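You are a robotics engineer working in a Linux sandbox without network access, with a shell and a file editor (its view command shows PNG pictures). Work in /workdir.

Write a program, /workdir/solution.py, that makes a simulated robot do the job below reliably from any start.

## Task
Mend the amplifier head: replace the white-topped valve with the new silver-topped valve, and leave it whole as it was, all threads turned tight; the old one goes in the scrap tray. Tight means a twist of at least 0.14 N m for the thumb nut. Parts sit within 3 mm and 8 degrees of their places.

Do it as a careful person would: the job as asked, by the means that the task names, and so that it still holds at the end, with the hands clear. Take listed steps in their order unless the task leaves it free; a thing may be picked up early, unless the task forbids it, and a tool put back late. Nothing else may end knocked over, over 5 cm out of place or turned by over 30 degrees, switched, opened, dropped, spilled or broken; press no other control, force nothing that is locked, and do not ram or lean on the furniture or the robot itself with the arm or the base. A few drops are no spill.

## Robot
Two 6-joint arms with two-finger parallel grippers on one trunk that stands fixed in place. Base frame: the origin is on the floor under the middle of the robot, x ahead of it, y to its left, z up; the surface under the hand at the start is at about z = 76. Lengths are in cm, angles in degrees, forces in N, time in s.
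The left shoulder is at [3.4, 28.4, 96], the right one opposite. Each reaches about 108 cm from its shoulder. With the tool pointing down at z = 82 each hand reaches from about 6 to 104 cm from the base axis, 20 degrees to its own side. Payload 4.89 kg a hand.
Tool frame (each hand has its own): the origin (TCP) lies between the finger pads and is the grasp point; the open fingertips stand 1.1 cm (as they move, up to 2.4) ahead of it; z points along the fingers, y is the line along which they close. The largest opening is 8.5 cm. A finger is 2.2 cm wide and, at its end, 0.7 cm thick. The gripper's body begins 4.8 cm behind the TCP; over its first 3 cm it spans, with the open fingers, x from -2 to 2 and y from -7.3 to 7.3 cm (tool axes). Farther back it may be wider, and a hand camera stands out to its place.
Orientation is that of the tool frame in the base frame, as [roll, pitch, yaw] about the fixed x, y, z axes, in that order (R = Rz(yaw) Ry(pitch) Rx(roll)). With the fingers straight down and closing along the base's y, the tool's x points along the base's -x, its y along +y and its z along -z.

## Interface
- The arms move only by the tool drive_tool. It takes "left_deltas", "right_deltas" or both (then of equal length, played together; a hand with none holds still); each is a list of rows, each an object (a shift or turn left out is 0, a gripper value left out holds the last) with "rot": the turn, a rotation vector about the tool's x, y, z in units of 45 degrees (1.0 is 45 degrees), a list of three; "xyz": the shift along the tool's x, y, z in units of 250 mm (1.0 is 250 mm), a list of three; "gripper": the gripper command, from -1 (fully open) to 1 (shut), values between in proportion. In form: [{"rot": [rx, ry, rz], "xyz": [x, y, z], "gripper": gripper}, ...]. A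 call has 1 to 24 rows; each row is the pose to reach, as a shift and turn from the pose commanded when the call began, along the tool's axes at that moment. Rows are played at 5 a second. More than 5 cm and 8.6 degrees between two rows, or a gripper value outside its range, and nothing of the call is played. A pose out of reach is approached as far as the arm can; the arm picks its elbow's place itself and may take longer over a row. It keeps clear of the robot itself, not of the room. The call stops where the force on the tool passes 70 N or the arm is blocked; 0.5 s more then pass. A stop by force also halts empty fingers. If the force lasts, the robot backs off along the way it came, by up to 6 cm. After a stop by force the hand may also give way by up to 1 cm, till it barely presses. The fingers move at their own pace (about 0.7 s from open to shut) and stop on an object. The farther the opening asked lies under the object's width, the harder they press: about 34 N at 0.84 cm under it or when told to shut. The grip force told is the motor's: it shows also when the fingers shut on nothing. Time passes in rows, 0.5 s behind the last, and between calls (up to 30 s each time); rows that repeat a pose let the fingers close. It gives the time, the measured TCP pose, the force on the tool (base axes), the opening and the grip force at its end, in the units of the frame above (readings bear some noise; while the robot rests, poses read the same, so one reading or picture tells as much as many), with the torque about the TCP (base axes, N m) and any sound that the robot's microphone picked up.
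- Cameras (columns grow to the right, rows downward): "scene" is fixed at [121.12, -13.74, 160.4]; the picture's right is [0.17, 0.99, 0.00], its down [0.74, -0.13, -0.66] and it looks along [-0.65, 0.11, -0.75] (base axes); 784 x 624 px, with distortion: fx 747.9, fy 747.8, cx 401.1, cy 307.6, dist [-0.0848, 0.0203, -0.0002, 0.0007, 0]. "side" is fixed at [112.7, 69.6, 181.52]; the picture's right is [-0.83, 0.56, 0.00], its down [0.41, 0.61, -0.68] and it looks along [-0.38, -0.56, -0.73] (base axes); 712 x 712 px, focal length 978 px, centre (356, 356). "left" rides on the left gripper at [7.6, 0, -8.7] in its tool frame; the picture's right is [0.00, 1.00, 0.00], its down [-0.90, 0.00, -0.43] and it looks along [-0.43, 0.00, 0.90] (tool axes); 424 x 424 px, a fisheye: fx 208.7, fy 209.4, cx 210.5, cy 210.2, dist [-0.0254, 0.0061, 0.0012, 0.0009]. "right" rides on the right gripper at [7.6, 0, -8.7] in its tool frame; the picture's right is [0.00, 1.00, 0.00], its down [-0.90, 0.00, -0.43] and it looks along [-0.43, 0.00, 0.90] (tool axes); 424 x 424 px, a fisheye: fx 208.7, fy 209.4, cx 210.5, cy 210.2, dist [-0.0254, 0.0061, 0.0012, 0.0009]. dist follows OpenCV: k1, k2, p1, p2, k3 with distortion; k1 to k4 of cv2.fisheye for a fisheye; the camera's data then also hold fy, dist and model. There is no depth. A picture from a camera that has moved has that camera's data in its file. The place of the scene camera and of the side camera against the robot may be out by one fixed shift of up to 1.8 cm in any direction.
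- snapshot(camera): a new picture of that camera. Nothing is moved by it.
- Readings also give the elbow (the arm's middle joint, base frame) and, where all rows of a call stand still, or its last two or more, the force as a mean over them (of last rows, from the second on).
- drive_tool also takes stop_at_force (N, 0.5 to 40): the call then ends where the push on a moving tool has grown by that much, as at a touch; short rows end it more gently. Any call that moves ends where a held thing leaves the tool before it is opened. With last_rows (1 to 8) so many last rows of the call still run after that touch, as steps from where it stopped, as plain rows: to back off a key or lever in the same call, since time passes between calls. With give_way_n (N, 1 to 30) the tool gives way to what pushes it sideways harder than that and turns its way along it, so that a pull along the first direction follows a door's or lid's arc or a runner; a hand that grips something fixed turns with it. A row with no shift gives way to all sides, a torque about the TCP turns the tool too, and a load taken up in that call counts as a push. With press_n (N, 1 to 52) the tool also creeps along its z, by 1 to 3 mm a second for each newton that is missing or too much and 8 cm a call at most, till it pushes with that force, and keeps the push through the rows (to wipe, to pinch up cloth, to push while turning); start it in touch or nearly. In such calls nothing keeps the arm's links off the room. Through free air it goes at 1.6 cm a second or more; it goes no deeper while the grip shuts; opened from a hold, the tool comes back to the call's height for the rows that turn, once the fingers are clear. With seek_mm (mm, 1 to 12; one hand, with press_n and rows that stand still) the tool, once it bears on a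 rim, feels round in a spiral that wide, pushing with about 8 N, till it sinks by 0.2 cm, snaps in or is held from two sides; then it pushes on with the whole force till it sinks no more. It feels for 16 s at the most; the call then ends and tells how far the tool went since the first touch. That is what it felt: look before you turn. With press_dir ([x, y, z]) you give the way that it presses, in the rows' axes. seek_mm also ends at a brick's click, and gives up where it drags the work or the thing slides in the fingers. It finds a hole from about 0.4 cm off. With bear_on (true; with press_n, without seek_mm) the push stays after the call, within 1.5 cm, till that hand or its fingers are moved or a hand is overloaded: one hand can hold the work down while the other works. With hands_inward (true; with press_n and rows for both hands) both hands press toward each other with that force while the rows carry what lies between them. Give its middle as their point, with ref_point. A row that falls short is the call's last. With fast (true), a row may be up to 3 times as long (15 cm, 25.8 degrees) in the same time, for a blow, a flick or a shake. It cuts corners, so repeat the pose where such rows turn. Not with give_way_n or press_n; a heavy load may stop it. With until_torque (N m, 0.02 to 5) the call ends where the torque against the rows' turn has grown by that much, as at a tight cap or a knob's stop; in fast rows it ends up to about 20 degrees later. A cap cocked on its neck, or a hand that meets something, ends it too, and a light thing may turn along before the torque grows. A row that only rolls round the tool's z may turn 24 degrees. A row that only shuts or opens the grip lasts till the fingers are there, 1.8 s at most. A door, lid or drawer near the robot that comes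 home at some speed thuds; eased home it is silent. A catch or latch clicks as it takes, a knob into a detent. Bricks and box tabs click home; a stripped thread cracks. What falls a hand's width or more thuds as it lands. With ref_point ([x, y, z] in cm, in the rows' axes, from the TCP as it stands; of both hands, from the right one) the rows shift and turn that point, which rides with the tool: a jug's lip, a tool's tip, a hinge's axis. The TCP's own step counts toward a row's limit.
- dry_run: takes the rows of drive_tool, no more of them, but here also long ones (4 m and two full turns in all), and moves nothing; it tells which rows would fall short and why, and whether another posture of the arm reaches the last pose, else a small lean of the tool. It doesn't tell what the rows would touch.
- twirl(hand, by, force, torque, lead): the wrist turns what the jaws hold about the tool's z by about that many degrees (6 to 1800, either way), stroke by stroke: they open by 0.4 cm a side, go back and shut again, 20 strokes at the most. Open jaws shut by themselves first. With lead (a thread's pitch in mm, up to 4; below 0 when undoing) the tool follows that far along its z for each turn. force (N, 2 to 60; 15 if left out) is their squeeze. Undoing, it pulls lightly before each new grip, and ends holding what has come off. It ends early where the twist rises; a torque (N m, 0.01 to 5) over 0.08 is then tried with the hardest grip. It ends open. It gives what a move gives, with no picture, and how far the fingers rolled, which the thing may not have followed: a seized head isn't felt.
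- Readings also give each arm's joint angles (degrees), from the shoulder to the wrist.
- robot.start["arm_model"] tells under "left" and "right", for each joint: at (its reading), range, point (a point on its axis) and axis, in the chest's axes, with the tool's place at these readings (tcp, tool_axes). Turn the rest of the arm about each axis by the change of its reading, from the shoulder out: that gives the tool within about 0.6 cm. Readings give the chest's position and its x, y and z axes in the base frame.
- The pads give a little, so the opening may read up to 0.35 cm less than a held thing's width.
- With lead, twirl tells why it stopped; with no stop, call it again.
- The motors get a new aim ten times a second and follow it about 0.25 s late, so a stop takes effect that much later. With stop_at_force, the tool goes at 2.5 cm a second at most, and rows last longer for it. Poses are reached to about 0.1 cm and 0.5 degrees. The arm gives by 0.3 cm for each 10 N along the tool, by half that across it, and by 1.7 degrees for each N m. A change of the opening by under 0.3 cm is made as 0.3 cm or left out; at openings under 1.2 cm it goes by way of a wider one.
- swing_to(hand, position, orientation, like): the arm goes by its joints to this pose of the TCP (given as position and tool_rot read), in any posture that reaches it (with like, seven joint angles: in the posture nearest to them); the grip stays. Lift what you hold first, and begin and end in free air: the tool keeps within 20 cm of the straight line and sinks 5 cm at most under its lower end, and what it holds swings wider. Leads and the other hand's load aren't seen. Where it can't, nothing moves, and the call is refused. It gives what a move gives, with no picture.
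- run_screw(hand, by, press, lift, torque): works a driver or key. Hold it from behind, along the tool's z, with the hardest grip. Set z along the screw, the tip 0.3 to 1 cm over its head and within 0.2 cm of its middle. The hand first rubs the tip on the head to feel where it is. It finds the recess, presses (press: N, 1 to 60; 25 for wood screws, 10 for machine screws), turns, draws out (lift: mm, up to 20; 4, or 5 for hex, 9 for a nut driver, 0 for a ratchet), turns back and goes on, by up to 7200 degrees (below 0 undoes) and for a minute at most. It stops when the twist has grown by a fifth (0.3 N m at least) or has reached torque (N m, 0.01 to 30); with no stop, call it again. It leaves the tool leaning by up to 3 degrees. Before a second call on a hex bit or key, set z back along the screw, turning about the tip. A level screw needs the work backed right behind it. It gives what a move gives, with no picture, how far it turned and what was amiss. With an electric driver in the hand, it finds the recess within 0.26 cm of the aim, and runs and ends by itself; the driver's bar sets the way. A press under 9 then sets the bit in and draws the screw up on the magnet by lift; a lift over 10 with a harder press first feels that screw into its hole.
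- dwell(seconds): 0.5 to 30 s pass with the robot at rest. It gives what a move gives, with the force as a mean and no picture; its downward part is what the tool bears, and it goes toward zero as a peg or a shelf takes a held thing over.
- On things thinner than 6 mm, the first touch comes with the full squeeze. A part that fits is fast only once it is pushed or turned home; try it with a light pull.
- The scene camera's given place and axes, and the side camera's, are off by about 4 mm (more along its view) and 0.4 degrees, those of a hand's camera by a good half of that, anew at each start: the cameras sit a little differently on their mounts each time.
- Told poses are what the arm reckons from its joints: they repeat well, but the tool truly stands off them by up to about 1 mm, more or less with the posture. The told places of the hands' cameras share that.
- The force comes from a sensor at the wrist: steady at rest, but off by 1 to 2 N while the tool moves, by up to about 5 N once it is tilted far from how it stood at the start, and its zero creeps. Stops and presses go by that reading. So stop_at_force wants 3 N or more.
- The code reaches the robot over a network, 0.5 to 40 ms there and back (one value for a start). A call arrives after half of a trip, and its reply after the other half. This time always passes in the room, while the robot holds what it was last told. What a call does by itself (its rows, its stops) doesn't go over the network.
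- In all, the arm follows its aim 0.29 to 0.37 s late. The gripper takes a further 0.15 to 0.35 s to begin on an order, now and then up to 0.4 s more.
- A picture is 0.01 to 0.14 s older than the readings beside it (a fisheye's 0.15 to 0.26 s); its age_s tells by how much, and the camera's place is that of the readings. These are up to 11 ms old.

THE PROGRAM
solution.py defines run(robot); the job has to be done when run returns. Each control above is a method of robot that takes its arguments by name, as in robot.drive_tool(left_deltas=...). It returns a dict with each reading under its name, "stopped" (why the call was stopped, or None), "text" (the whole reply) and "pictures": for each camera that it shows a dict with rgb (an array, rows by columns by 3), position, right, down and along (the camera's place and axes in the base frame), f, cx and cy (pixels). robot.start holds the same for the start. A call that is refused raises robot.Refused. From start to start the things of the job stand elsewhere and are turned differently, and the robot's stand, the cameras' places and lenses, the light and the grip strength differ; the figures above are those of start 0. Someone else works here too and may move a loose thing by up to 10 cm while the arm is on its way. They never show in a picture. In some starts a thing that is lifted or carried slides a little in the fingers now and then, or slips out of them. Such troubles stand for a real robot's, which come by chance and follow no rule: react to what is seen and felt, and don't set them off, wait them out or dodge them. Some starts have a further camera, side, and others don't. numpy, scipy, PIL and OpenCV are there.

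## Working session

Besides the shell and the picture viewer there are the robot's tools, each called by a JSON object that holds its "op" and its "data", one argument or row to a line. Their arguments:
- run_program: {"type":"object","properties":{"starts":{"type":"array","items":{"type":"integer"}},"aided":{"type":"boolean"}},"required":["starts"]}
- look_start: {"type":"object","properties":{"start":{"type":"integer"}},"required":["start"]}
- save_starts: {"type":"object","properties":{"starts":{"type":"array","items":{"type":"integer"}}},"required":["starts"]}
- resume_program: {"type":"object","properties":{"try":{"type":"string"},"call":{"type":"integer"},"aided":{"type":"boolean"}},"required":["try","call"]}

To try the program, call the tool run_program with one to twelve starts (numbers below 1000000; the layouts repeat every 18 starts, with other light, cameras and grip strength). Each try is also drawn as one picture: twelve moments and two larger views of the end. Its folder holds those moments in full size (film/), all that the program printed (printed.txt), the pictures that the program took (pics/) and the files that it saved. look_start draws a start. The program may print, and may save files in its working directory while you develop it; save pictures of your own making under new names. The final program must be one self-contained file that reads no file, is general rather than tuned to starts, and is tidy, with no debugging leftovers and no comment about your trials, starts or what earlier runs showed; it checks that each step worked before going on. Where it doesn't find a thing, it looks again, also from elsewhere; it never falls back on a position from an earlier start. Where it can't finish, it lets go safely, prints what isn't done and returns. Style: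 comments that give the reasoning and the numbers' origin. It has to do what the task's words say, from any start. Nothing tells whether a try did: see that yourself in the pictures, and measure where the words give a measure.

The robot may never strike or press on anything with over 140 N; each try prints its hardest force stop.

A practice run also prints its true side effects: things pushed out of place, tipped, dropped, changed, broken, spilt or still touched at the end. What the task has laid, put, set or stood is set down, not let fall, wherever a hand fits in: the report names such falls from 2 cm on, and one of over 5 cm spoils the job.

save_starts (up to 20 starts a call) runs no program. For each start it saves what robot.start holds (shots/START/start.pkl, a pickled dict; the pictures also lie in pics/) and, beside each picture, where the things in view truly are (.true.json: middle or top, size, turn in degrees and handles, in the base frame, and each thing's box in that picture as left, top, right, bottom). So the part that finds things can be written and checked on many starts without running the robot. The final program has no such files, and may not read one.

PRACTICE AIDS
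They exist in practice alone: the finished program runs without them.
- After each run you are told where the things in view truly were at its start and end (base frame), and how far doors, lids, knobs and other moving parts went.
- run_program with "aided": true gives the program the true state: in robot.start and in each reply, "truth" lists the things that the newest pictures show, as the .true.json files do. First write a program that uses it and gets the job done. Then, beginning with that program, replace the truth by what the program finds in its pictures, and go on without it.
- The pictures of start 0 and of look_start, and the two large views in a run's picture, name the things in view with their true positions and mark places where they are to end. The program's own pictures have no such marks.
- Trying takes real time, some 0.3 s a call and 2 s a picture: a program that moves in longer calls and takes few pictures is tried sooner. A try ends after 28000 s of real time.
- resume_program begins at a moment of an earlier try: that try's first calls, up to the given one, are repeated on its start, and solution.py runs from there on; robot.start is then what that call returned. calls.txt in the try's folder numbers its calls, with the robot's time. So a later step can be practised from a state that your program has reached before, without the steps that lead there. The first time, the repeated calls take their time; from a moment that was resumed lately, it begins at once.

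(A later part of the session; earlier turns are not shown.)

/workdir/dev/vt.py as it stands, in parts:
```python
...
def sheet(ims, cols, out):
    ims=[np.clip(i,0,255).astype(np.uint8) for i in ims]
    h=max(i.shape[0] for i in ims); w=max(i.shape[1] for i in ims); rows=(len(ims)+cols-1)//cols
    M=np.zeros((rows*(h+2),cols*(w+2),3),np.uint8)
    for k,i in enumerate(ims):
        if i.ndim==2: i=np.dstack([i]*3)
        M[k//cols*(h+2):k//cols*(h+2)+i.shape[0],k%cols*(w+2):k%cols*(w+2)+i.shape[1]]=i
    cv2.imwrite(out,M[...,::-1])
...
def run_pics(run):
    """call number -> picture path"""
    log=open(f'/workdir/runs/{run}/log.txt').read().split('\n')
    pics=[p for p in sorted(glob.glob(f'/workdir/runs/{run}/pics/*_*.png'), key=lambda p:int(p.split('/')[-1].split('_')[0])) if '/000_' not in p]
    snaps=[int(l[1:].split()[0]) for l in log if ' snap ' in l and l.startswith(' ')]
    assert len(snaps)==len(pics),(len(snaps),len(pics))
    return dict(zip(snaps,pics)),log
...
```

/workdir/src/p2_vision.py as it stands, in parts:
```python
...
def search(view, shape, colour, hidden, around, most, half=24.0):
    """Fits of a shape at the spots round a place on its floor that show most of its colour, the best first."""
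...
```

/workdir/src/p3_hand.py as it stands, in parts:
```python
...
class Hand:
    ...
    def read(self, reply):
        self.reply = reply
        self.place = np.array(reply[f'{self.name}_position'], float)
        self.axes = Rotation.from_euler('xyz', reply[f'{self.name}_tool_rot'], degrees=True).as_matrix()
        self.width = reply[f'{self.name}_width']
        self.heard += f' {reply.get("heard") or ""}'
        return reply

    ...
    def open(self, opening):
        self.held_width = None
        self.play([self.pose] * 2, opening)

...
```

```bash
cd /workdir; dev/lg 030_start19 220 | awk '/put the cage on/{p=1} p' | head -50; dev/lg 030_start19 220 | grep -A6 "take the cage off"
```

```text
*285 [616] STEP put the cage on
*290 [621] take cage [92. 24. 76.] 119.84 -> [91.97 23.9  76.  ] 119.30 0.90 left -60.16 0
*290 [621]   truth cage [91.97 23.9  76.  ] 119.30 (([92.  23.9 80. ] -60.00 0))
+295 [629]    held grasp valve ca [0.03 0.   0.  ] w=5.6 yaw -60 tilt 0 hand -61 0
*295 [629] carry cage left [91.97 23.9  83.5 ] -> [83.49  4.96 88.5 ] -90.31 0.00 lowest max 91.20 16
!297 [632] l 4x [91.97 23.9  91.2 ] -61 0 err [ 0.03  0.   -0.03] o=None w=3.04 gf=1.8 f=[0.0, 0.1, 0.2] m=0.0  stopped in row 4 (left hand)=the held thing left the tool; the commanded pose is now the measured one stoppe
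*297 [632] LOST left [92.   23.9  91.17] 3.04
*299 [635]   all ((valve ca [90.7 22.8 80.9] -62.00 41) (silver-t [83.5  7.2 84.2] -90.00 0) (silver-t [83.5  2.8 84.2] -35.00 0) (thumb nu [84.8 15.1 86.7] -37.00 0) (thumb nu [84.7 -5.1 85.7] -80.00 0) (white-to [ 83.6
*299 [635] again cage it has slipped out of the fingers
*306 [646] find cage ((CAGE [90.02 22.47 76.  ] 118.20 0.52) (CAGE_ON_SIDE [90.91 23.   76.  ] 297.11 0.30))
*314 [676] confirm ((CAGE [89.72 22.31 76.  ] 117.05 0.56) (CAGE_ON_SIDE [91.14 23.14 76.  ] 297.26 0.26) (CAGE_ON_END [91.24 25.43 76.  ] 299.01 0.23) (CAGE_ON_BACK [89.78 22.33 76.  ] 118.28 0.27))
*314 [676]   truth cage [89.72 22.31 76.  ] 117.05 (([90.7 22.8 80.9] -62.00 41))
*318 [682] take cage [89.72 22.31 76.  ] 117.05 -> [88.56 21.82 76.  ] 117.35 0.50 left -62.95 0
*318 [682]   truth cage [88.56 21.82 76.  ] 117.35 (([90.7 22.8 80.9] -62.00 41))
*318 [682] again cage the cage is not where it was
*322 [688] find cage ((CAGE [89.48 22.4  76.  ] 117.41 0.60))
*330 [718] confirm ((CAGE [89.92 22.03 76.  ] 117.79 0.60) (CAGE_ON_SIDE [90.97 23.04 76.  ] 297.29 0.23) (CAGE_ON_END [91.3  25.36 76.  ] 296.95 0.24) (CAGE_ON_BACK [89.47 22.21 76.  ] 117.99 0.24))
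*330 [718]   truth cage [89.92 22.03 76.  ] 117.79 (([90.7 22.8 80.9] -62.00 41))
*335 [730] take cage [89.92 22.03 76.  ] 117.79 -> [89.   21.94 76.  ] 296.86 0.51 left 117.79 0
*335 [730]   truth cage [89.   21.94 76.  ] 296.86 (([90.7 22.8 80.9] -62.00 41))
*341 [740] again cage the fingers met something on their way down
*346 [751] find cage ((CAGE [89.31 22.04 76.  ] 119.70 0.58))
*354 [782] confirm ((CAGE [89.62 22.24 76.  ] 119.30 0.58) (CAGE_ON_SIDE [90.72 23.02 76.  ] 299.72 0.25) (CAGE_ON_END [89.7  26.07 76.  ] 297.23 0.23) (CAGE_ON_BACK [89.19 22.12 76.  ] 118.68 0.25))
*354 [782]   truth cage [89.62 22.24 76.  ] 119.30 (([90.4 22.8 80.9] -60.00 41))
*358 [788] take cage [89.62 22.24 76.  ] 119.30 -> [88.32 21.69 76.  ] 119.49 0.53 left -60.70 0
*358 [788]   truth cage [88.32 21.69 76.  ] 119.49 (([90.4 22.8 80.9] -60.00 41))
*358 [788] again cage the cage is not where it was
*362 [794] find cage ((CAGE [89.29 22.14 76.  ] 119.71 0.61))
*370 [824] confirm ((CAGE [89.48 22.46 76.  ] 118.99 0.58) (CAGE_ON_SIDE [90.72 23.01 76.  ] 299.72 0.25) (CAGE_ON_END [89.71 26.06 76.  ] 297.89 0.23) (CAGE_ON_BACK [89.17 22.12 76.  ] 118.79 0.25))
*370 [824]   truth cage [89.48 22.46 76.  ] 118.99 (([90.4 22.8 80.9] -60.00 41))
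*374 [830] take cage [89.48 22.46 76.  ] 118.99 -> [88.36 21.7  76.  ] 119.51 0.51 left -61.01 0
*374 [830]   truth cage [88.36 21.7  76.  ] 119.51 (([90.4 22.8 80.9] -60.00 41))
*374 [830] again cage the cage is not where it was
*378 [836] find cage ((CAGE [89.44 21.84 76.  ] 119.11 0.61))
*386 [865] confirm ((CAGE [89.54 22.47 76.  ] 118.58 0.57) (CAGE_ON_SIDE [90.73 23.03 76.  ] 299.59 0.24) (CAGE_ON_END [89.71 26.15 76.  ] 298.45 0.22) (CAGE_ON_BACK [89.19 22.07 76.  ] 118.81 0.25))
*386 [865]   truth cage [89.54 22.47 76.  ] 118.58 (([90.4 22.8 80.9] -60.00 41))
*390 [870] take cage [89.54 22.47 76.  ] 118.58 -> [88.36 21.7  76.  ] 119.46 0.51 left -61.42 0
*390 [870]   truth cage [88.36 21.7  76.  ] 119.46 (([90.4 22.8 80.9] -60.00 41))
*390 [870] again cage the cage is not where it was
*394 [876] find cage ((CAGE [89.15 22.37 76.  ] 119.14 0.60) (CAGE_ON_SIDE [90.9  23.16 76.  ] 299.47 0.29))
*402 [906] confirm ((CAGE [89.4  22.57 76.  ] 119.38 0.58) (CAGE_ON_SIDE [90.7  22.98 76.  ] 299.69 0.25) (CAGE_ON_END [89.57 25.91 76.  ] 298.52 0.23) (CAGE_ON_BACK [89.14 22.14 76.  ] 118.61 0.24))
*402 [906]   truth cage [89.4  22.57 76.  ] 119.38 (([90.4 22.8 80.9] -60.00 41))
*406 [912] take cage [89.4  22.57 76.  ] 119.38 -> [88.36 21.71 76.  ] 119.67 0.50 left -60.62 0
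*406 [912]   truth cage [88.36 21.71 76.  ] 119.67 (([90.4 22.8 80.9] -60.00 41))
*406 [912] again cage the cage is not where it was
*410 [918] find cage ((CAGE [89.75 22.57 76.  ] 119.30 0.61) (CAGE_ON_SIDE [90.87 23.2  76.  ] 299.41 0.29))
*418 [948] confirm ((CAGE [89.67 22.03 76.  ] 119.15 0.56) (CAGE_ON_SIDE [90.76 23.06 76.  ] 299.74 0.27) (CAGE_ON_END [89.95 26.13 76.  ] 298.55 0.23) (CAGE_ON_BACK [89.28 22.21 76.  ] 118.54 0.26))
*418 [948]   truth cage [89.67 22.03 76.  ] 119.15 (([90.4 22.8 80.9] -60.00 41))
*422 [953] take cage [89.67 22.03 76.  ] 119.15 -> [88.04 21.45 76.  ] 119.41 0.53 left -60.85 0
*422 [953]   truth cage [88.04 21.45 76.  ] 119.41 (([90.4 22.8 80.9] -60.00 41))
*168 [403] STEP take the cage off
*179 [428] cage felt (91.32 91.28)
+188 [444]    held grasp valve ca [-0.08 -0.03  0.  ] w=5.56 yaw -90 tilt 0 hand -90 0
*188 [444] carry cage left [83.48  5.03 88.5 ] -> [92.  24.  83.5] -60.16 0.00 lowest max 91.20 16
+192 [452]    held carried valve ca [ 0.  -0.1 -0.5] w=5.6 yaw -60 tilt 1 hand -60 0
*194 [456] set down [ 0.04 -0.06  0.96]
*197 [461] STEP put the old valve in the scrap tray
```

```bash
cd /workdir; dev/lg 030_start21 220 | awk '/put the cage on/{p=1} p' | head -62
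```

```text
*315 [642] STEP put the cage on
*321 [651] take cage [83.   4.5 76. ] 90.05 -> [82.91  4.61 76.  ] 90.02 0.88 left -89.95 0
*321 [651]   truth cage [82.91  4.61 76.  ] 90.02 (([83.   4.5 80. ] -90.00 0))
+326 [659]    held grasp valve ca [-0.01 -0.11  0.  ] w=5.57 yaw -90 tilt 0 hand -90 0
*326 [659] carry cage left [82.91  4.61 83.5 ] -> [68.35 -5.   88.5 ] -90.09 0.00 lowest max 91.20 14
+330 [665]    held carried valve ca [ 0.05 -0.1  -0.1 ] w=5.57 yaw -90 tilt 0 hand -90 0
*332 [672] cage touch [0.01 0.02 1.4 ]
!333 [681] l 4x [68.36 -4.98 89.9 ] -90 -0 err [ 0.1  -0.02 -1.41] o=None w=5.6 gf=40.8 f=[-0.7, -0.3, 1.4] m=0.0 press_n=10 seek_mm=5 the left tool went since the first touch=(0.06 -0.02 -0.21) stopped in row 4 (left ha
*333 [681] cage seek [ 0.11 -0.   -0.01]
*337 [685]   truth cage [68.35 -5.   81.  ] 89.91 (([68.5 -5.  85. ] -90.00 0))
*343 [700] cage end right 0.01
*349 [715] cage end left 0.00
*349 [715] STEP tighten the left nut
*354 [719] take left nut [69.74  5.11 86.15] -36.55 -> [69.65  5.06 86.15] -36.55 0.92 left 53.45 0
*354 [719]   truth left nut [69.65  5.06 86.15] -36.55 (([69.8  5.1 86.7] -112.00 0))
+359 [726]    held grasp thumb nu [0.15 0.14 0.1 ] w=2.03 yaw -102 tilt 1 hand 53 0
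*359 [726] carry left nut left [69.65  5.06 88.7 ] -> [68.36  0.4  92.75] 45.00 0.00 lowest max 91.20 6
+363 [731]    held carried thumb nu [0.14 0.1  0.05] w=2.03 yaw -111 tilt 1 hand 45 0
*364 [733] nut touch [ 0.04  0.02 -0.08]
!365 [737] l 4x [68.4   0.42 92.67] 45 -0 err [-0.05 -0.17 -0.61] o=None w=2.03 gf=41.1 f=[0.5, 0.3, 0.8] m=0.02 press_n=6 seek_mm=4 the left tool went since the first touch=(-0.06 -0.19 -0.58) stopped in row 4 (left han
*365 [737] nut seek [-0.01 -0.15 -0.69]
!369 [760] l [68.48  0.33 92.1 ] o=None w=3.16 gf=0.0 f=[-0.3, 1.0, 0.3] m=0.0 torque=0.22 by=280 fingers rolled=280.00 strokes=3 
!395 [853] l [68.49  0.42 91.57] o=None w=3.16 gf=0.0 f=[0.3, -0.7, 0.0] m=0.01 torque=0.22 by=900 fingers rolled=319.00 strokes=4 the twist at the wrist rose to the torque asked for
!396 [866] l [68.49  0.41 91.59] o=None w=3.16 gf=0.1 f=[-0.3, -0.3, -0.8] m=0.02 torque=0.22 by=900 fingers rolled=1.00 strokes=2 the twist at the wrist rose to the torque asked for
*403 [880] nut done True -0.01
*404 [880] STEP tighten the right nut
*410 [890] take right nut [ 69.76 -15.19  85.15] -89.95 -> [ 69.84 -15.11  85.15] -89.95 0.91 right 90.05 0
*410 [890]   truth right nut [ 69.84 -15.11  85.15] -89.95 (([ 69.8 -15.1  85.7] -113.00 180))
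+415 [898]    held grasp thumb nu [-0.04  0.01  0.1 ] w=2.03 yaw -113 tilt 180 hand 90 0
*415 [898] carry right nut right [ 69.84 -15.11  87.7 ] -> [ 68.56 -10.48  92.75] 90.00 0.00 lowest max 91.20 6
+419 [902]    held carried thumb nu [ 0.04 -0.02  0.05] w=2.03 yaw -113 tilt 180 hand 90 0
*420 [905] nut touch [-0.04  0.01 -0.15]
!421 [911] r 4x [ 68.52 -10.47  92.6 ] 90 -0 err [-0.11  0.09 -1.04] o=None w=2.03 gf=41.3 f=[0.6, -0.1, 0.2] m=-0.02 press_n=6 seek_mm=4 the right tool went since the first touch=(-0.12 0.08 0.01) stopped in row 4 (righ
*421 [911] nut seek [-0.15  0.1  -1.19]
!425 [933] r [ 68.47 -10.42  92.17] o=None w=3.13 gf=0.0 f=[-0.2, 0.5, -1.3] m=0.0 torque=0.22 by=280 fingers rolled=280.00 strokes=3 
!451 [1048] r [ 68.52 -10.5   91.73] o=None w=3.16 gf=0.0 f=[-0.9, 1.0, -1.0] m=-0.02 torque=0.22 by=900 fingers rolled=900.00 strokes=6 
!452 [1108] r [ 68.47 -10.4   91.78] o=None w=3.16 gf=0.1 f=[-0.7, 0.8, -1.0] m=-0.03 torque=0.22 by=900 fingers rolled=900.00 strokes=6 
!453 [1170] r [ 68.49 -10.37  91.8 ] o=None w=3.16 gf=0.1 f=[-0.5, 0.6, -0.7] m=-0.01 torque=0.22 by=900 fingers rolled=900.00 strokes=6 
!454 [1232] r [ 68.53 -10.46  91.92] o=None w=3.13 gf=0.1 f=[-1.0, 1.1, -1.0] m=0.0 torque=0.22 by=900 fingers rolled=900.00 strokes=6 
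!455 [1293] r [ 68.5  -10.4   92.03] o=None w=3.16 gf=0.0 f=[-0.3, 0.9, -1.1] m=0.0 torque=0.22 by=900 fingers rolled=900.00 strokes=6 
!456 [1354] r [ 68.54 -10.38  92.15] o=None w=3.13 gf=0.0 f=[-0.3, 1.0, -1.1] m=-0.01 torque=0.22 by=900 fingers rolled=900.00 strokes=6 
*462 [1368] nut done False -0.01
!467 [1382] r [ 68.39 -10.47  92.01] o=None w=2.03 gf=40.2 f=[-0.2, 0.4, -1.6] m=-0.01 by=-900 fingers rolled=-170.00 strokes=2 it has come off its thread and is still held
*469 [1383] carry right nut right [ 68.39 -10.47  92.01] -> [ 69.76 -15.19  87.7 ] 90.05 0.00 lowest max 91.20 13
+473 [1388]    held carried thumb nu [ 0.04 -0.11  0.05] w=2.03 yaw -67 tilt 180 hand 90 0
*475 [1391] set down [0.   0.01 0.03]
*478 [1395] again right nut the nut did not run down its thread
*482 [1400] find right nut ((NUT [ 69.8  -15.34  85.15] 0.00 0.92) (NUT_ON_RIM [ 70.14 -15.45  85.15] 165.36 0.85) (NUT_ON_RIM [ 91.29 -21.42  76.  ] 179.47 0.62))
*489 [1415] confirm ((NUT [ 69.81 -15.33  85.15] 0.00 0.91) (NUT_ON_RIM [ 69.85 -15.18  85.15] 96.88 0.84))
*489 [1415]   truth right nut [ 69.81 -15.33  85.15] 0.00 (([ 69.8 -15.3  85.7] -67.00 180))
*494 [1424] take right nut [ 69.81 -15.33  85.15] 0.00 -> [ 69.84 -15.27  85.15] 0.00 0.94 right 90.00 0
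*494 [1424]   truth right nut [ 69.84 -15.27  85.15] 0.00 (([ 69.8 -15.3  85.7] -67.00 180))
+499 [1432]    held grasp thumb nu [0.06 0.07 0.1 ] w=2.03 yaw -67 tilt 179 hand 90 0
*499 [1432] carry right nut right [ 69.84 -15.27  87.7 ] -> [ 68.56 -10.48  92.75] 90.00 0.00 lowest max 91.20 6
+503 [1436]    held carried thumb nu [0.04 0.08 0.05] w=2.03 yaw -67 tilt 179 hand 90 0
*504 [1440] nut touch [-0.04 -0.05 -1.16]
!508 [1462] r [ 68.51 -10.37  92.22] o=None w=3.13 gf=0.1 f=[0.2, -0.1, -1.4] m=-0.01 torque=0.22 by=280 fingers rolled=280.00 strokes=3 
!534 [1577] r [ 68.44 -10.38  91.88] o=None w=3.13 gf=0.0 f=[0.4, 0.2, -1.5] m=-0.01 torque=0.22 by=900 fingers rolled=900.00 strokes=6 
!535 [1638] r [ 68.48 -10.33  91.95] o=None w=3.13 gf=0.0 f=[0.0, 0.2, -1.9] m=-0.02 torque=0.22 by=900 fingers rolled=900.00 strokes=6 
!536 [1699] r [ 68.4  -10.42  92.01] o=None w=3.13 gf=0.0 f=[0.2, 0.4, -2.0] m=-0.01 torque=0.22 by=900 fingers rolled=900.00 strokes=6 
!537 [1762] r [ 68.48 -10.38  92.16] o=None w=3.16 gf=0.0 f=[0.8, 0.0, -1.9] m=-0.02 torque=0.22 by=900 fingers rolled=900.00 strokes=6 
!538 [1823] r [ 68.63 -10.69  92.56] o=None w=0.0 gf=32.6 f=[0.6, 0.5, -1.5] m=-0.01 torque=0.22 by=900 fingers rolled=720.00 strokes=5 the grip shut on nothing
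```

```bash
cd /workdir; python3 - <<'E'
import re,glob
for f in sorted(glob.glob('runs/027_*/log.txt')+glob.glob('runs/029_*/log.txt')+glob.glob('runs/030_*/log.txt')):
    if '029_start9' in f or '029_start11' in f: continue
    g=None; out=[]
    for l in open(f):
        m=re.search(r'held (grasp|carried) (.{8}) \[([^\]]*)\] w=\S+ yaw \S+ tilt (\d+) hand \S+ (\S+)',l)
        if m:
            d=[float(x) for x in m.group(3).split()]
            if m.group(1)=='carried' and (d[2]<-0.25 or max(map(abs,d))>0.5): out.append(f"{m.group(2)[:7]}{d} t{m.group(4)}")
        if 'LOST' in l: out.append('LOST('+last+')')
        m=re.search(r' carry (\w+ ?\w*) (left|right) ',l)
        if m: last=m.group(1)
    if out: print(f[5:-8],' '.join(out[:7]))
E
dev/lg 030_start21 200 | sed -n '12,24p'; dev/lg 030_start21 200 | awk '/old valve in the scrap/{p=1} /put the cage on/{p=0} p' | grep -v "find\|confirm" | cut -c1-170
```

```text
027_start10 silver-[0.0, -0.16, -0.4] t0 valve c[-0.11, 0.14, -0.3] t1
027_start11 silver-[0.2, 0.0, -0.43] t3
027_start12 LOST(new valve)
027_start6 LOST(left nut) thumb n[-0.0, -0.23, 0.65] t0
027_start8 LOST(new valve)
029_start1 silver-[0.2, -0.1, 0.57] t2
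029_start15 valve c[-0.03, 1.01, 1.4] t12 valve c[0.8, 0.2, 2.2] t20
029_start16 silver-[-0.11, -0.2, -0.5] t0 valve c[-0.07, 1.09, 1.3] t13
029_start28 valve c[-0.1, 0.03, -0.7] t1 thumb n[0.04, 0.04, -0.35] t2
029_start5 valve c[0.03, 0.84, 1.4] t13 valve c[0.3, 1.2, 2.7] t19
030_start11 silver-[0.0, 0.0, -0.39] t2
030_start16 valve c[-0.79, 3.61, -0.47] t34
030_start19 valve c[0.0, -0.1, -0.5] t1 LOST(cage)
030_start21 LOST(right nut)
030_start30 valve c[0.1, 0.0, -0.5] t0 silver-[-0.2, -0.6, -0.91] t12
030_start32 LOST(cage)
030_start9 silver-[-0.1, 0.0, -0.3] t2
!104 [227] l [68.44  0.4  92.63] o=None w=2.03 gf=39.9 f=[0.2, -0.2, -0.5] m=-0.01 by=-900 fingers rolled=-180.00 strokes=2 it has come off its thread and is still held
*106 [228] carry left nut left [68.44  0.4  92.63] -> [69.74  5.11 88.7 ] 90.05 0.00 lowest max 91.20 7
+110 [232]    held carried thumb nu [ 0.06 -0.01 -0.05] w=2.03 yaw -112 tilt 0 hand 90 0
*112 [236] set down [ 0.01 -0.05  0.  ]
*115 [240] STEP undo the right nut
*121 [255] nut felt 92.51
!126 [270] r [ 68.42 -10.32  91.61] o=None w=3.28 gf=0.1 f=[0.0, 0.2, -0.3] m=-0.01 by=-120 fingers rolled=-120.00 strokes=2 
!157 [367] r [ 68.49 -10.42  92.65] o=None w=2.15 gf=40.1 f=[0.0, 0.3, -1.2] m=0.0 by=-900 fingers rolled=-360.00 strokes=3 it has come off its thread and is still held
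*159 [368] carry right nut right [ 68.49 -10.42  92.65] -> [ 69.76 -15.19  87.7 ] 90.05 0.00 lowest max 91.20 12
!162 [373] r 11x [ 69.76 -15.19  89.25] 90 0 err [-0.16  0.52  1.85] o=None w=0.0 gf=33.0 f=[-0.5, 0.6, -0.6] m=0.01  stopped in row 10 (right hand)=the held thing left the tool; the commanded pose is
*162 [373] LOST right [ 69.6  -14.67  91.1 ] 0.00
*164 [375]   all ((valve ca [68.5 -5.  85. ] -90.00 0) (silver-t [68.5 -2.8 84.2] -90.00 0) (silver-t [69.5 27.1 77.6] 137.00 92) (thumb nu [69.8  5.1 86.7] -112.00 0) (thumb nu [ 55.4 -27.2  76.5] -1
*164 [375] again right nut
*226 [487] STEP put the old valve in the scrap tray
*231 [496] white -1=173.01 1=7.70
*240 [511]   truth tray [ 71.04 -32.55  76.  ] 106.83 (([ 71.  -32.5  77.4] -73.00 0))
+247 [522]    held grasp white-to [-0.05  0.09  0.  ] w=2.84 yaw -90 tilt 0 hand 90 -24
*247 [522] carry old valve right [68.55 -7.95 87.27] -> [ 71.92 -35.49  79.28] -74.81 60.00 lowest max 83.20 38
!248 [524] r 4x [68.55 -7.95 88.77] 90 -24 err [ 0.03  0.01 -0.  ] o=None w=2.84 gf=40.6 f=[-0.6, 1.2, -1.3] m=-0.04  heard=pop 
+252 [534]    held carried white-to [ 0.16 -0.05 -0.01] w=2.84 yaw 106 tilt 84 hand -75 60
*254 [535] tray from the hand [ 71.04 -32.55  76.  ] [ 71.1  -32.67  76.  ] 107.04 0.61
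*256 [541] set down [0.1  0.03 0.05]
*263 [551]   truth old valve [ 71.04 -32.55  76.  ] 106.83 (([ 71.1 -33.1  78. ] -150.00 92))
*263 [551] STEP push the new valve home
*268 [560] take new valve [69.39 26.99 76.  ] 89.23 -> [69.43 26.84 76.  ] 89.01 0.78 left 89.23 45.00
*268 [560]   truth new valve [69.43 26.84 76.  ] 89.01 (([69.5 27.1 77.6] 137.00 92))
+273 [568]    held grasp silver-t [0.11 0.26 0.  ] w=2.84 yaw 128 tilt 92 hand 89 45
*273 [568] carry new valve left [69.47 29.18 78.69] -> [64.99 31.91 82.34] 89.23 -45.00 lowest max 80.32 14
+277 [574]    held carried silver-t [0.  0.  0.2] w=2.81 yaw -101 tilt 2 hand 89 -45
*279 [580] set down [ 0.07 -0.01 -0.18]
*293 [604]   truth new valve [64.9 32.9 76. ] 0.00 (([65.1 32.9 80. ] -101.00 0))
*297 [609] take new valve [64.9 32.9 76. ] 0.00 -> [65.  32.9 76. ] 0.00 0.87 left -0.00 0
*297 [609]   truth new valve [65.  32.9 76. ] 0.00 (([65.1 32.9 80. ] -101.00 0))
+302 [616]    held grasp silver-t [0.1 0.  0. ] w=2.81 yaw -101 tilt 1 hand -0 0
*302 [616] carry new valve left [65.   32.9  83.21] -> [68.35 -7.2  87.41] 89.91 0.00 lowest max 82.20 42
+307 [629]    held carried silver-t [-0.05 -0.   -0.1 ] w=2.75 yaw -13 tilt 0 hand 90 0
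*309 [633] valve touch [ 0.03 -0.02  0.12]
!310 [636] l 10x [68.38 -7.22 87.53] 90 0 err [ 0.1   0.01 -0.13] o=None w=2.75 gf=41.4 f=[-4.2, 4.0, 27.5] m=0.04 press_n=29.00 heard=snap 
*310 [636] valve pushed [ 0.13 -0.01 -0.01] snap
*315 [642]   truth new valve [68.35 -7.2  80.2 ] 89.91 (([68.5 -2.8 84.2] -90.00 0) ([68.5 -7.2 84.2] -13.00 0))
```

```bash
cd /workdir; python3 - <<'E'
exec(open('dev/vt.py').read())
P,log=run_pics('030_start19'); ks=[k for k in P if 298<=k<=318]; print(ks)
ims=[cv2.imread(P[k])[...,::-1] for k in ks]
sc=ims[0]; print(sc.shape)
a=cv2.resize(sc[200:520,300:620],(424,424))
P2,log=run_pics('030_start21'); k2=[k for k in P2 if k in (354,410)]
b=[cv2.resize(cv2.imread(P2[k])[...,::-1][170:300,150:280],(424,424),interpolation=cv2.INTER_CUBIC) for k in k2]
sheet([a]+ims[1:4]+b,3,'dev/m1.png')
E
```

```text
[299, 306, 310, 314, 318]
(624, 784, 3)
```

View /workdir/dev/m1.png

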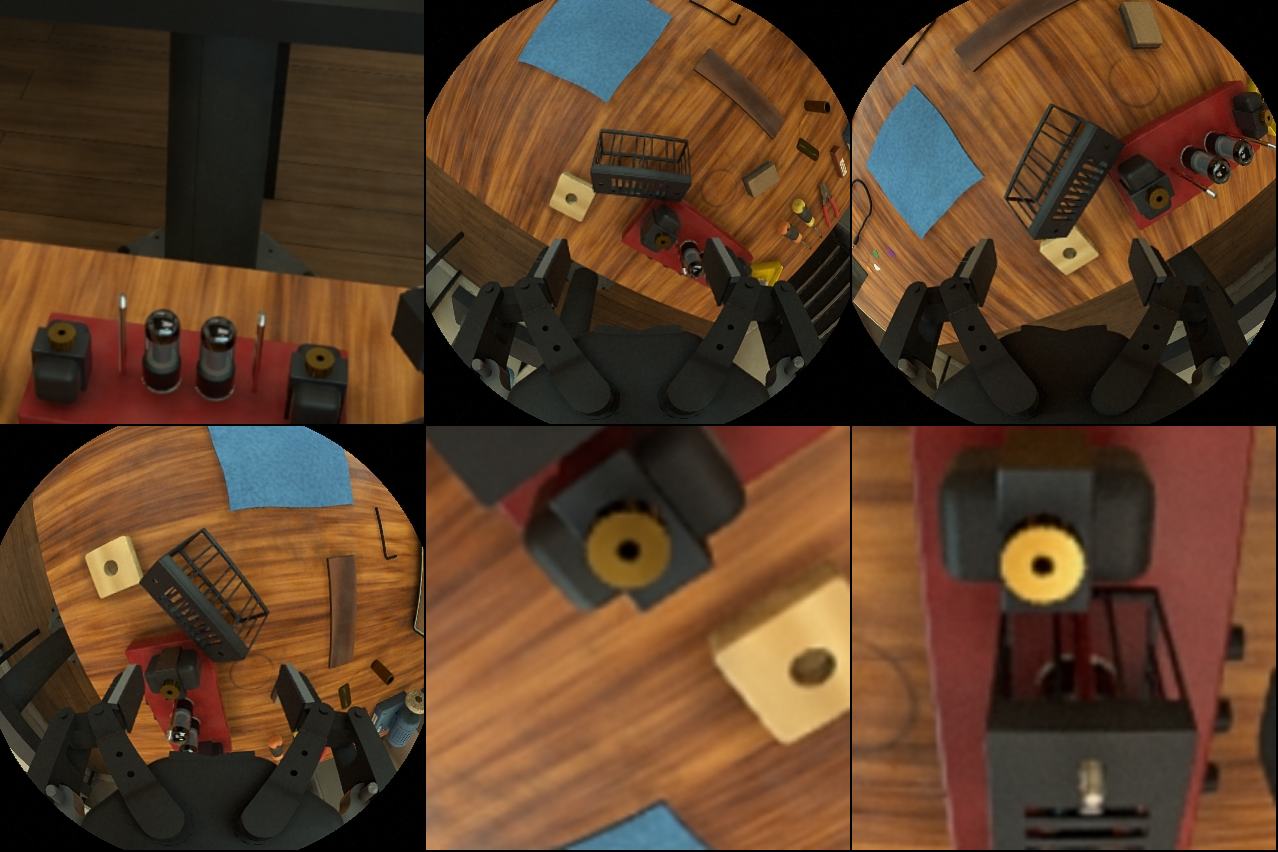

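```bash
cd /workdir; for r in runs/030_*; do grep -m1 "carry cage" $r/log.txt | sed 's/.*carry cage//; s/lowest.*91.20//' | tr -s ' ' | tr '\n' ' '; echo "($(basename $r))"; done; grep -l "take holder" runs/0[23]*/log.txt | tr '\n' ' '; grep -h "nut touch\|nut seek" runs/030_*/log.txt runs/029_*/log.txt | grep -v "^\*[4-9][0-9][0-9] \[[1-9][0-9][0-9][0-9]\]" | awk '{print $4,$NF}' | tr -d ']' | sort -k1,1 -k2,2n | awk '{printf "%s%s ", substr($1,1,1),$2}' | fold -w 220
```

```text
 left [83.52 4.98 88.5 ] -> [92. 24. 83.5] -60.01 0.00 16 (030_start1)
 left [83.52 -4.68 88.46] -> [96.21 12.17 83.46] 150.03 16.00 16 (030_start11)
 left [73.51 -5.01 88.5 ] -> [87.5 6. 83.5] -89.92 0.00 14 (030_start15)
 right [73.5 -4.99 88.5 ] -> [ 81.5 -27. 83.5] 89.98 0.00 17 (030_start16)
 left [83.48 5.03 88.5 ] -> [92. 24. 83.5] -60.16 0.00 16 (030_start19)
 left [68.45 -5.04 88.5 ] -> [83. 4.5 83.5] -89.95 0.00 14 (030_start21)
 right [63.47 -0.02 88.5 ] -> [80. 6. 83.5] 30.02 0.00 14 (030_start24)
 left [68.48 10. 88.5 ] -> [84.5 16.5 83.5] -150.06 0.00 13 (030_start30)
 right [83.47 -0.15 88.49] -> [ 92. -22.67 83.49] -89.97 8.00 18 (030_start32)
 right [53.5 -0. 88.5] -> [69.5 6. 83.5] 29.83 0.00 13 (030_start4)
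 right [73.48 -0.03 88.5 ] -> [ 84.5 -13.5 83.5] 59.94 0.00 14 (030_start5)
 left [78.46 -4.85 88.49] -> [90.42 7.65 83.49] 119.91 8.00 14 (030_start9)
runs/025_start0/log.txt runs/027_start0/log.txt s-1.28 s-1.28 s-1.27 s-1.26 s-1.25 s-1.19 s-0.81 s-0.71 s-0.69 s-0.69 s-0.69 s-0.65 s-0.65 s-0.62 s-0.58 s-0.27 t-0.69 t-0.68 t-0.66 t-0.65 t-0.65 t-0.65 t-0.64 t-0.64 t-0.64 t-0.63 t-0.62 t-0.62 t-0.62 t-0.62 t-0.61 t-0
.61 t-0.59 t-0.58 t-0.25 t-0.15 t-0.12 t-0.11 t-0.08 t-0.08 t-0.08 t-0.07 t-0.07 t-0.07 t-0.06 t-0.05 t-0.03 t-0.03 t t t0.01 
```

```bash
cd /workdir; for f in runs/030_*/log.txt runs/029_*/log.txt runs/027_*/log.txt; do [[ $f == *030_start21* ]] && continue; grep -B2 -A40 "nut seek.*-1\.[12]" $f | grep "seek\|rolled\|nut done\|touch \[" | head -7 | cut -c1-330 | sed 's/o=None//; s/stopped in row 4 (.* hand)=//'; done | head -24
```

```text
(no output)
```

```bash
cd /workdir; grep  "nut touch\|nut seek" runs/030_*/log.txt runs/029_*/log.txt runs/027_*/log.txt | grep -e "-1\.[0-9]*\]\|-0\.[789][0-9]*\]\|-0\.[234][0-9]*\]" | cut -c1-90 | awk -F: '{print $1}' | uniq -c; grep "nut touch\|nut seek" runs/030_start21/log.txt | cut -c1-60 | head -12; grep -h "nut touch\|nut seek" $(ls runs/030_*/log.txt runs/029_*/log.txt runs/027_*/log.txt | grep -v 030_start21) | tr -d ']' | awk '{print $4,$NF}'| sort -k1,1 -k2,2n | awk '{printf "%s%s ", substr($1,1,1),$2}' | fold -w 220
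```

```text
      1 runs/030_start1/log.txt
     11 runs/030_start21/log.txt
      1 runs/029_start13/log.txt
      2 runs/029_start28/log.txt
      1 runs/027_start10/log.txt
      1 runs/027_start6/log.txt
      1 runs/027_start8/log.txt
*364 [733] nut touch [ 0.04  0.02 -0.08]
*365 [737] nut seek [-0.01 -0.15 -0.69]
*420 [905] nut touch [-0.04  0.01 -0.15]
*421 [911] nut seek [-0.15  0.1  -1.19]
*504 [1440] nut touch [-0.04 -0.05 -1.16]
*587 [1907] nut touch [ 0.01  0.02 -0.08]
*588 [1911] nut seek [-0.11  0.06 -1.31]
*671 [2415] nut touch [-0.01 -0.04 -0.08]
*672 [2419] nut seek [-0.15 -0.01 -1.3 ]
*755 [2890] nut touch [ 0.03  0.02 -0.05]
*756 [2896] nut seek [-0.32  0.11 -1.25]
*839 [3428] nut touch [-0.05  0.05 -0.08]
s-0.81 s-0.77 s-0.75 s-0.71 s-0.7 s-0.69 s-0.69 s-0.66 s-0.66 s-0.65 s-0.65 s-0.63 s-0.63 s-0.62 s-0.58 s-0.27 t-0.7 t-0.69 t-0.68 t-0.66 t-0.65 t-0.65 t-0.65 t-0.65 t-0.65 t-0.64 t-0.64 t-0.64 t-0.63 t-0.63 t-0.63 t-0.6
3 t-0.62 t-0.62 t-0.62 t-0.62 t-0.61 t-0.61 t-0.59 t-0.59 t-0.58 t-0.56 t-0.55 t-0.44 t-0.25 t-0.2 t-0.18 t-0.16 t-0.14 t-0.13 t-0.13 t-0.12 t-0.11 t-0.07 t-0.07 t-0.06 t-0.05 t-0.03 t-0.03 t0.01 
```

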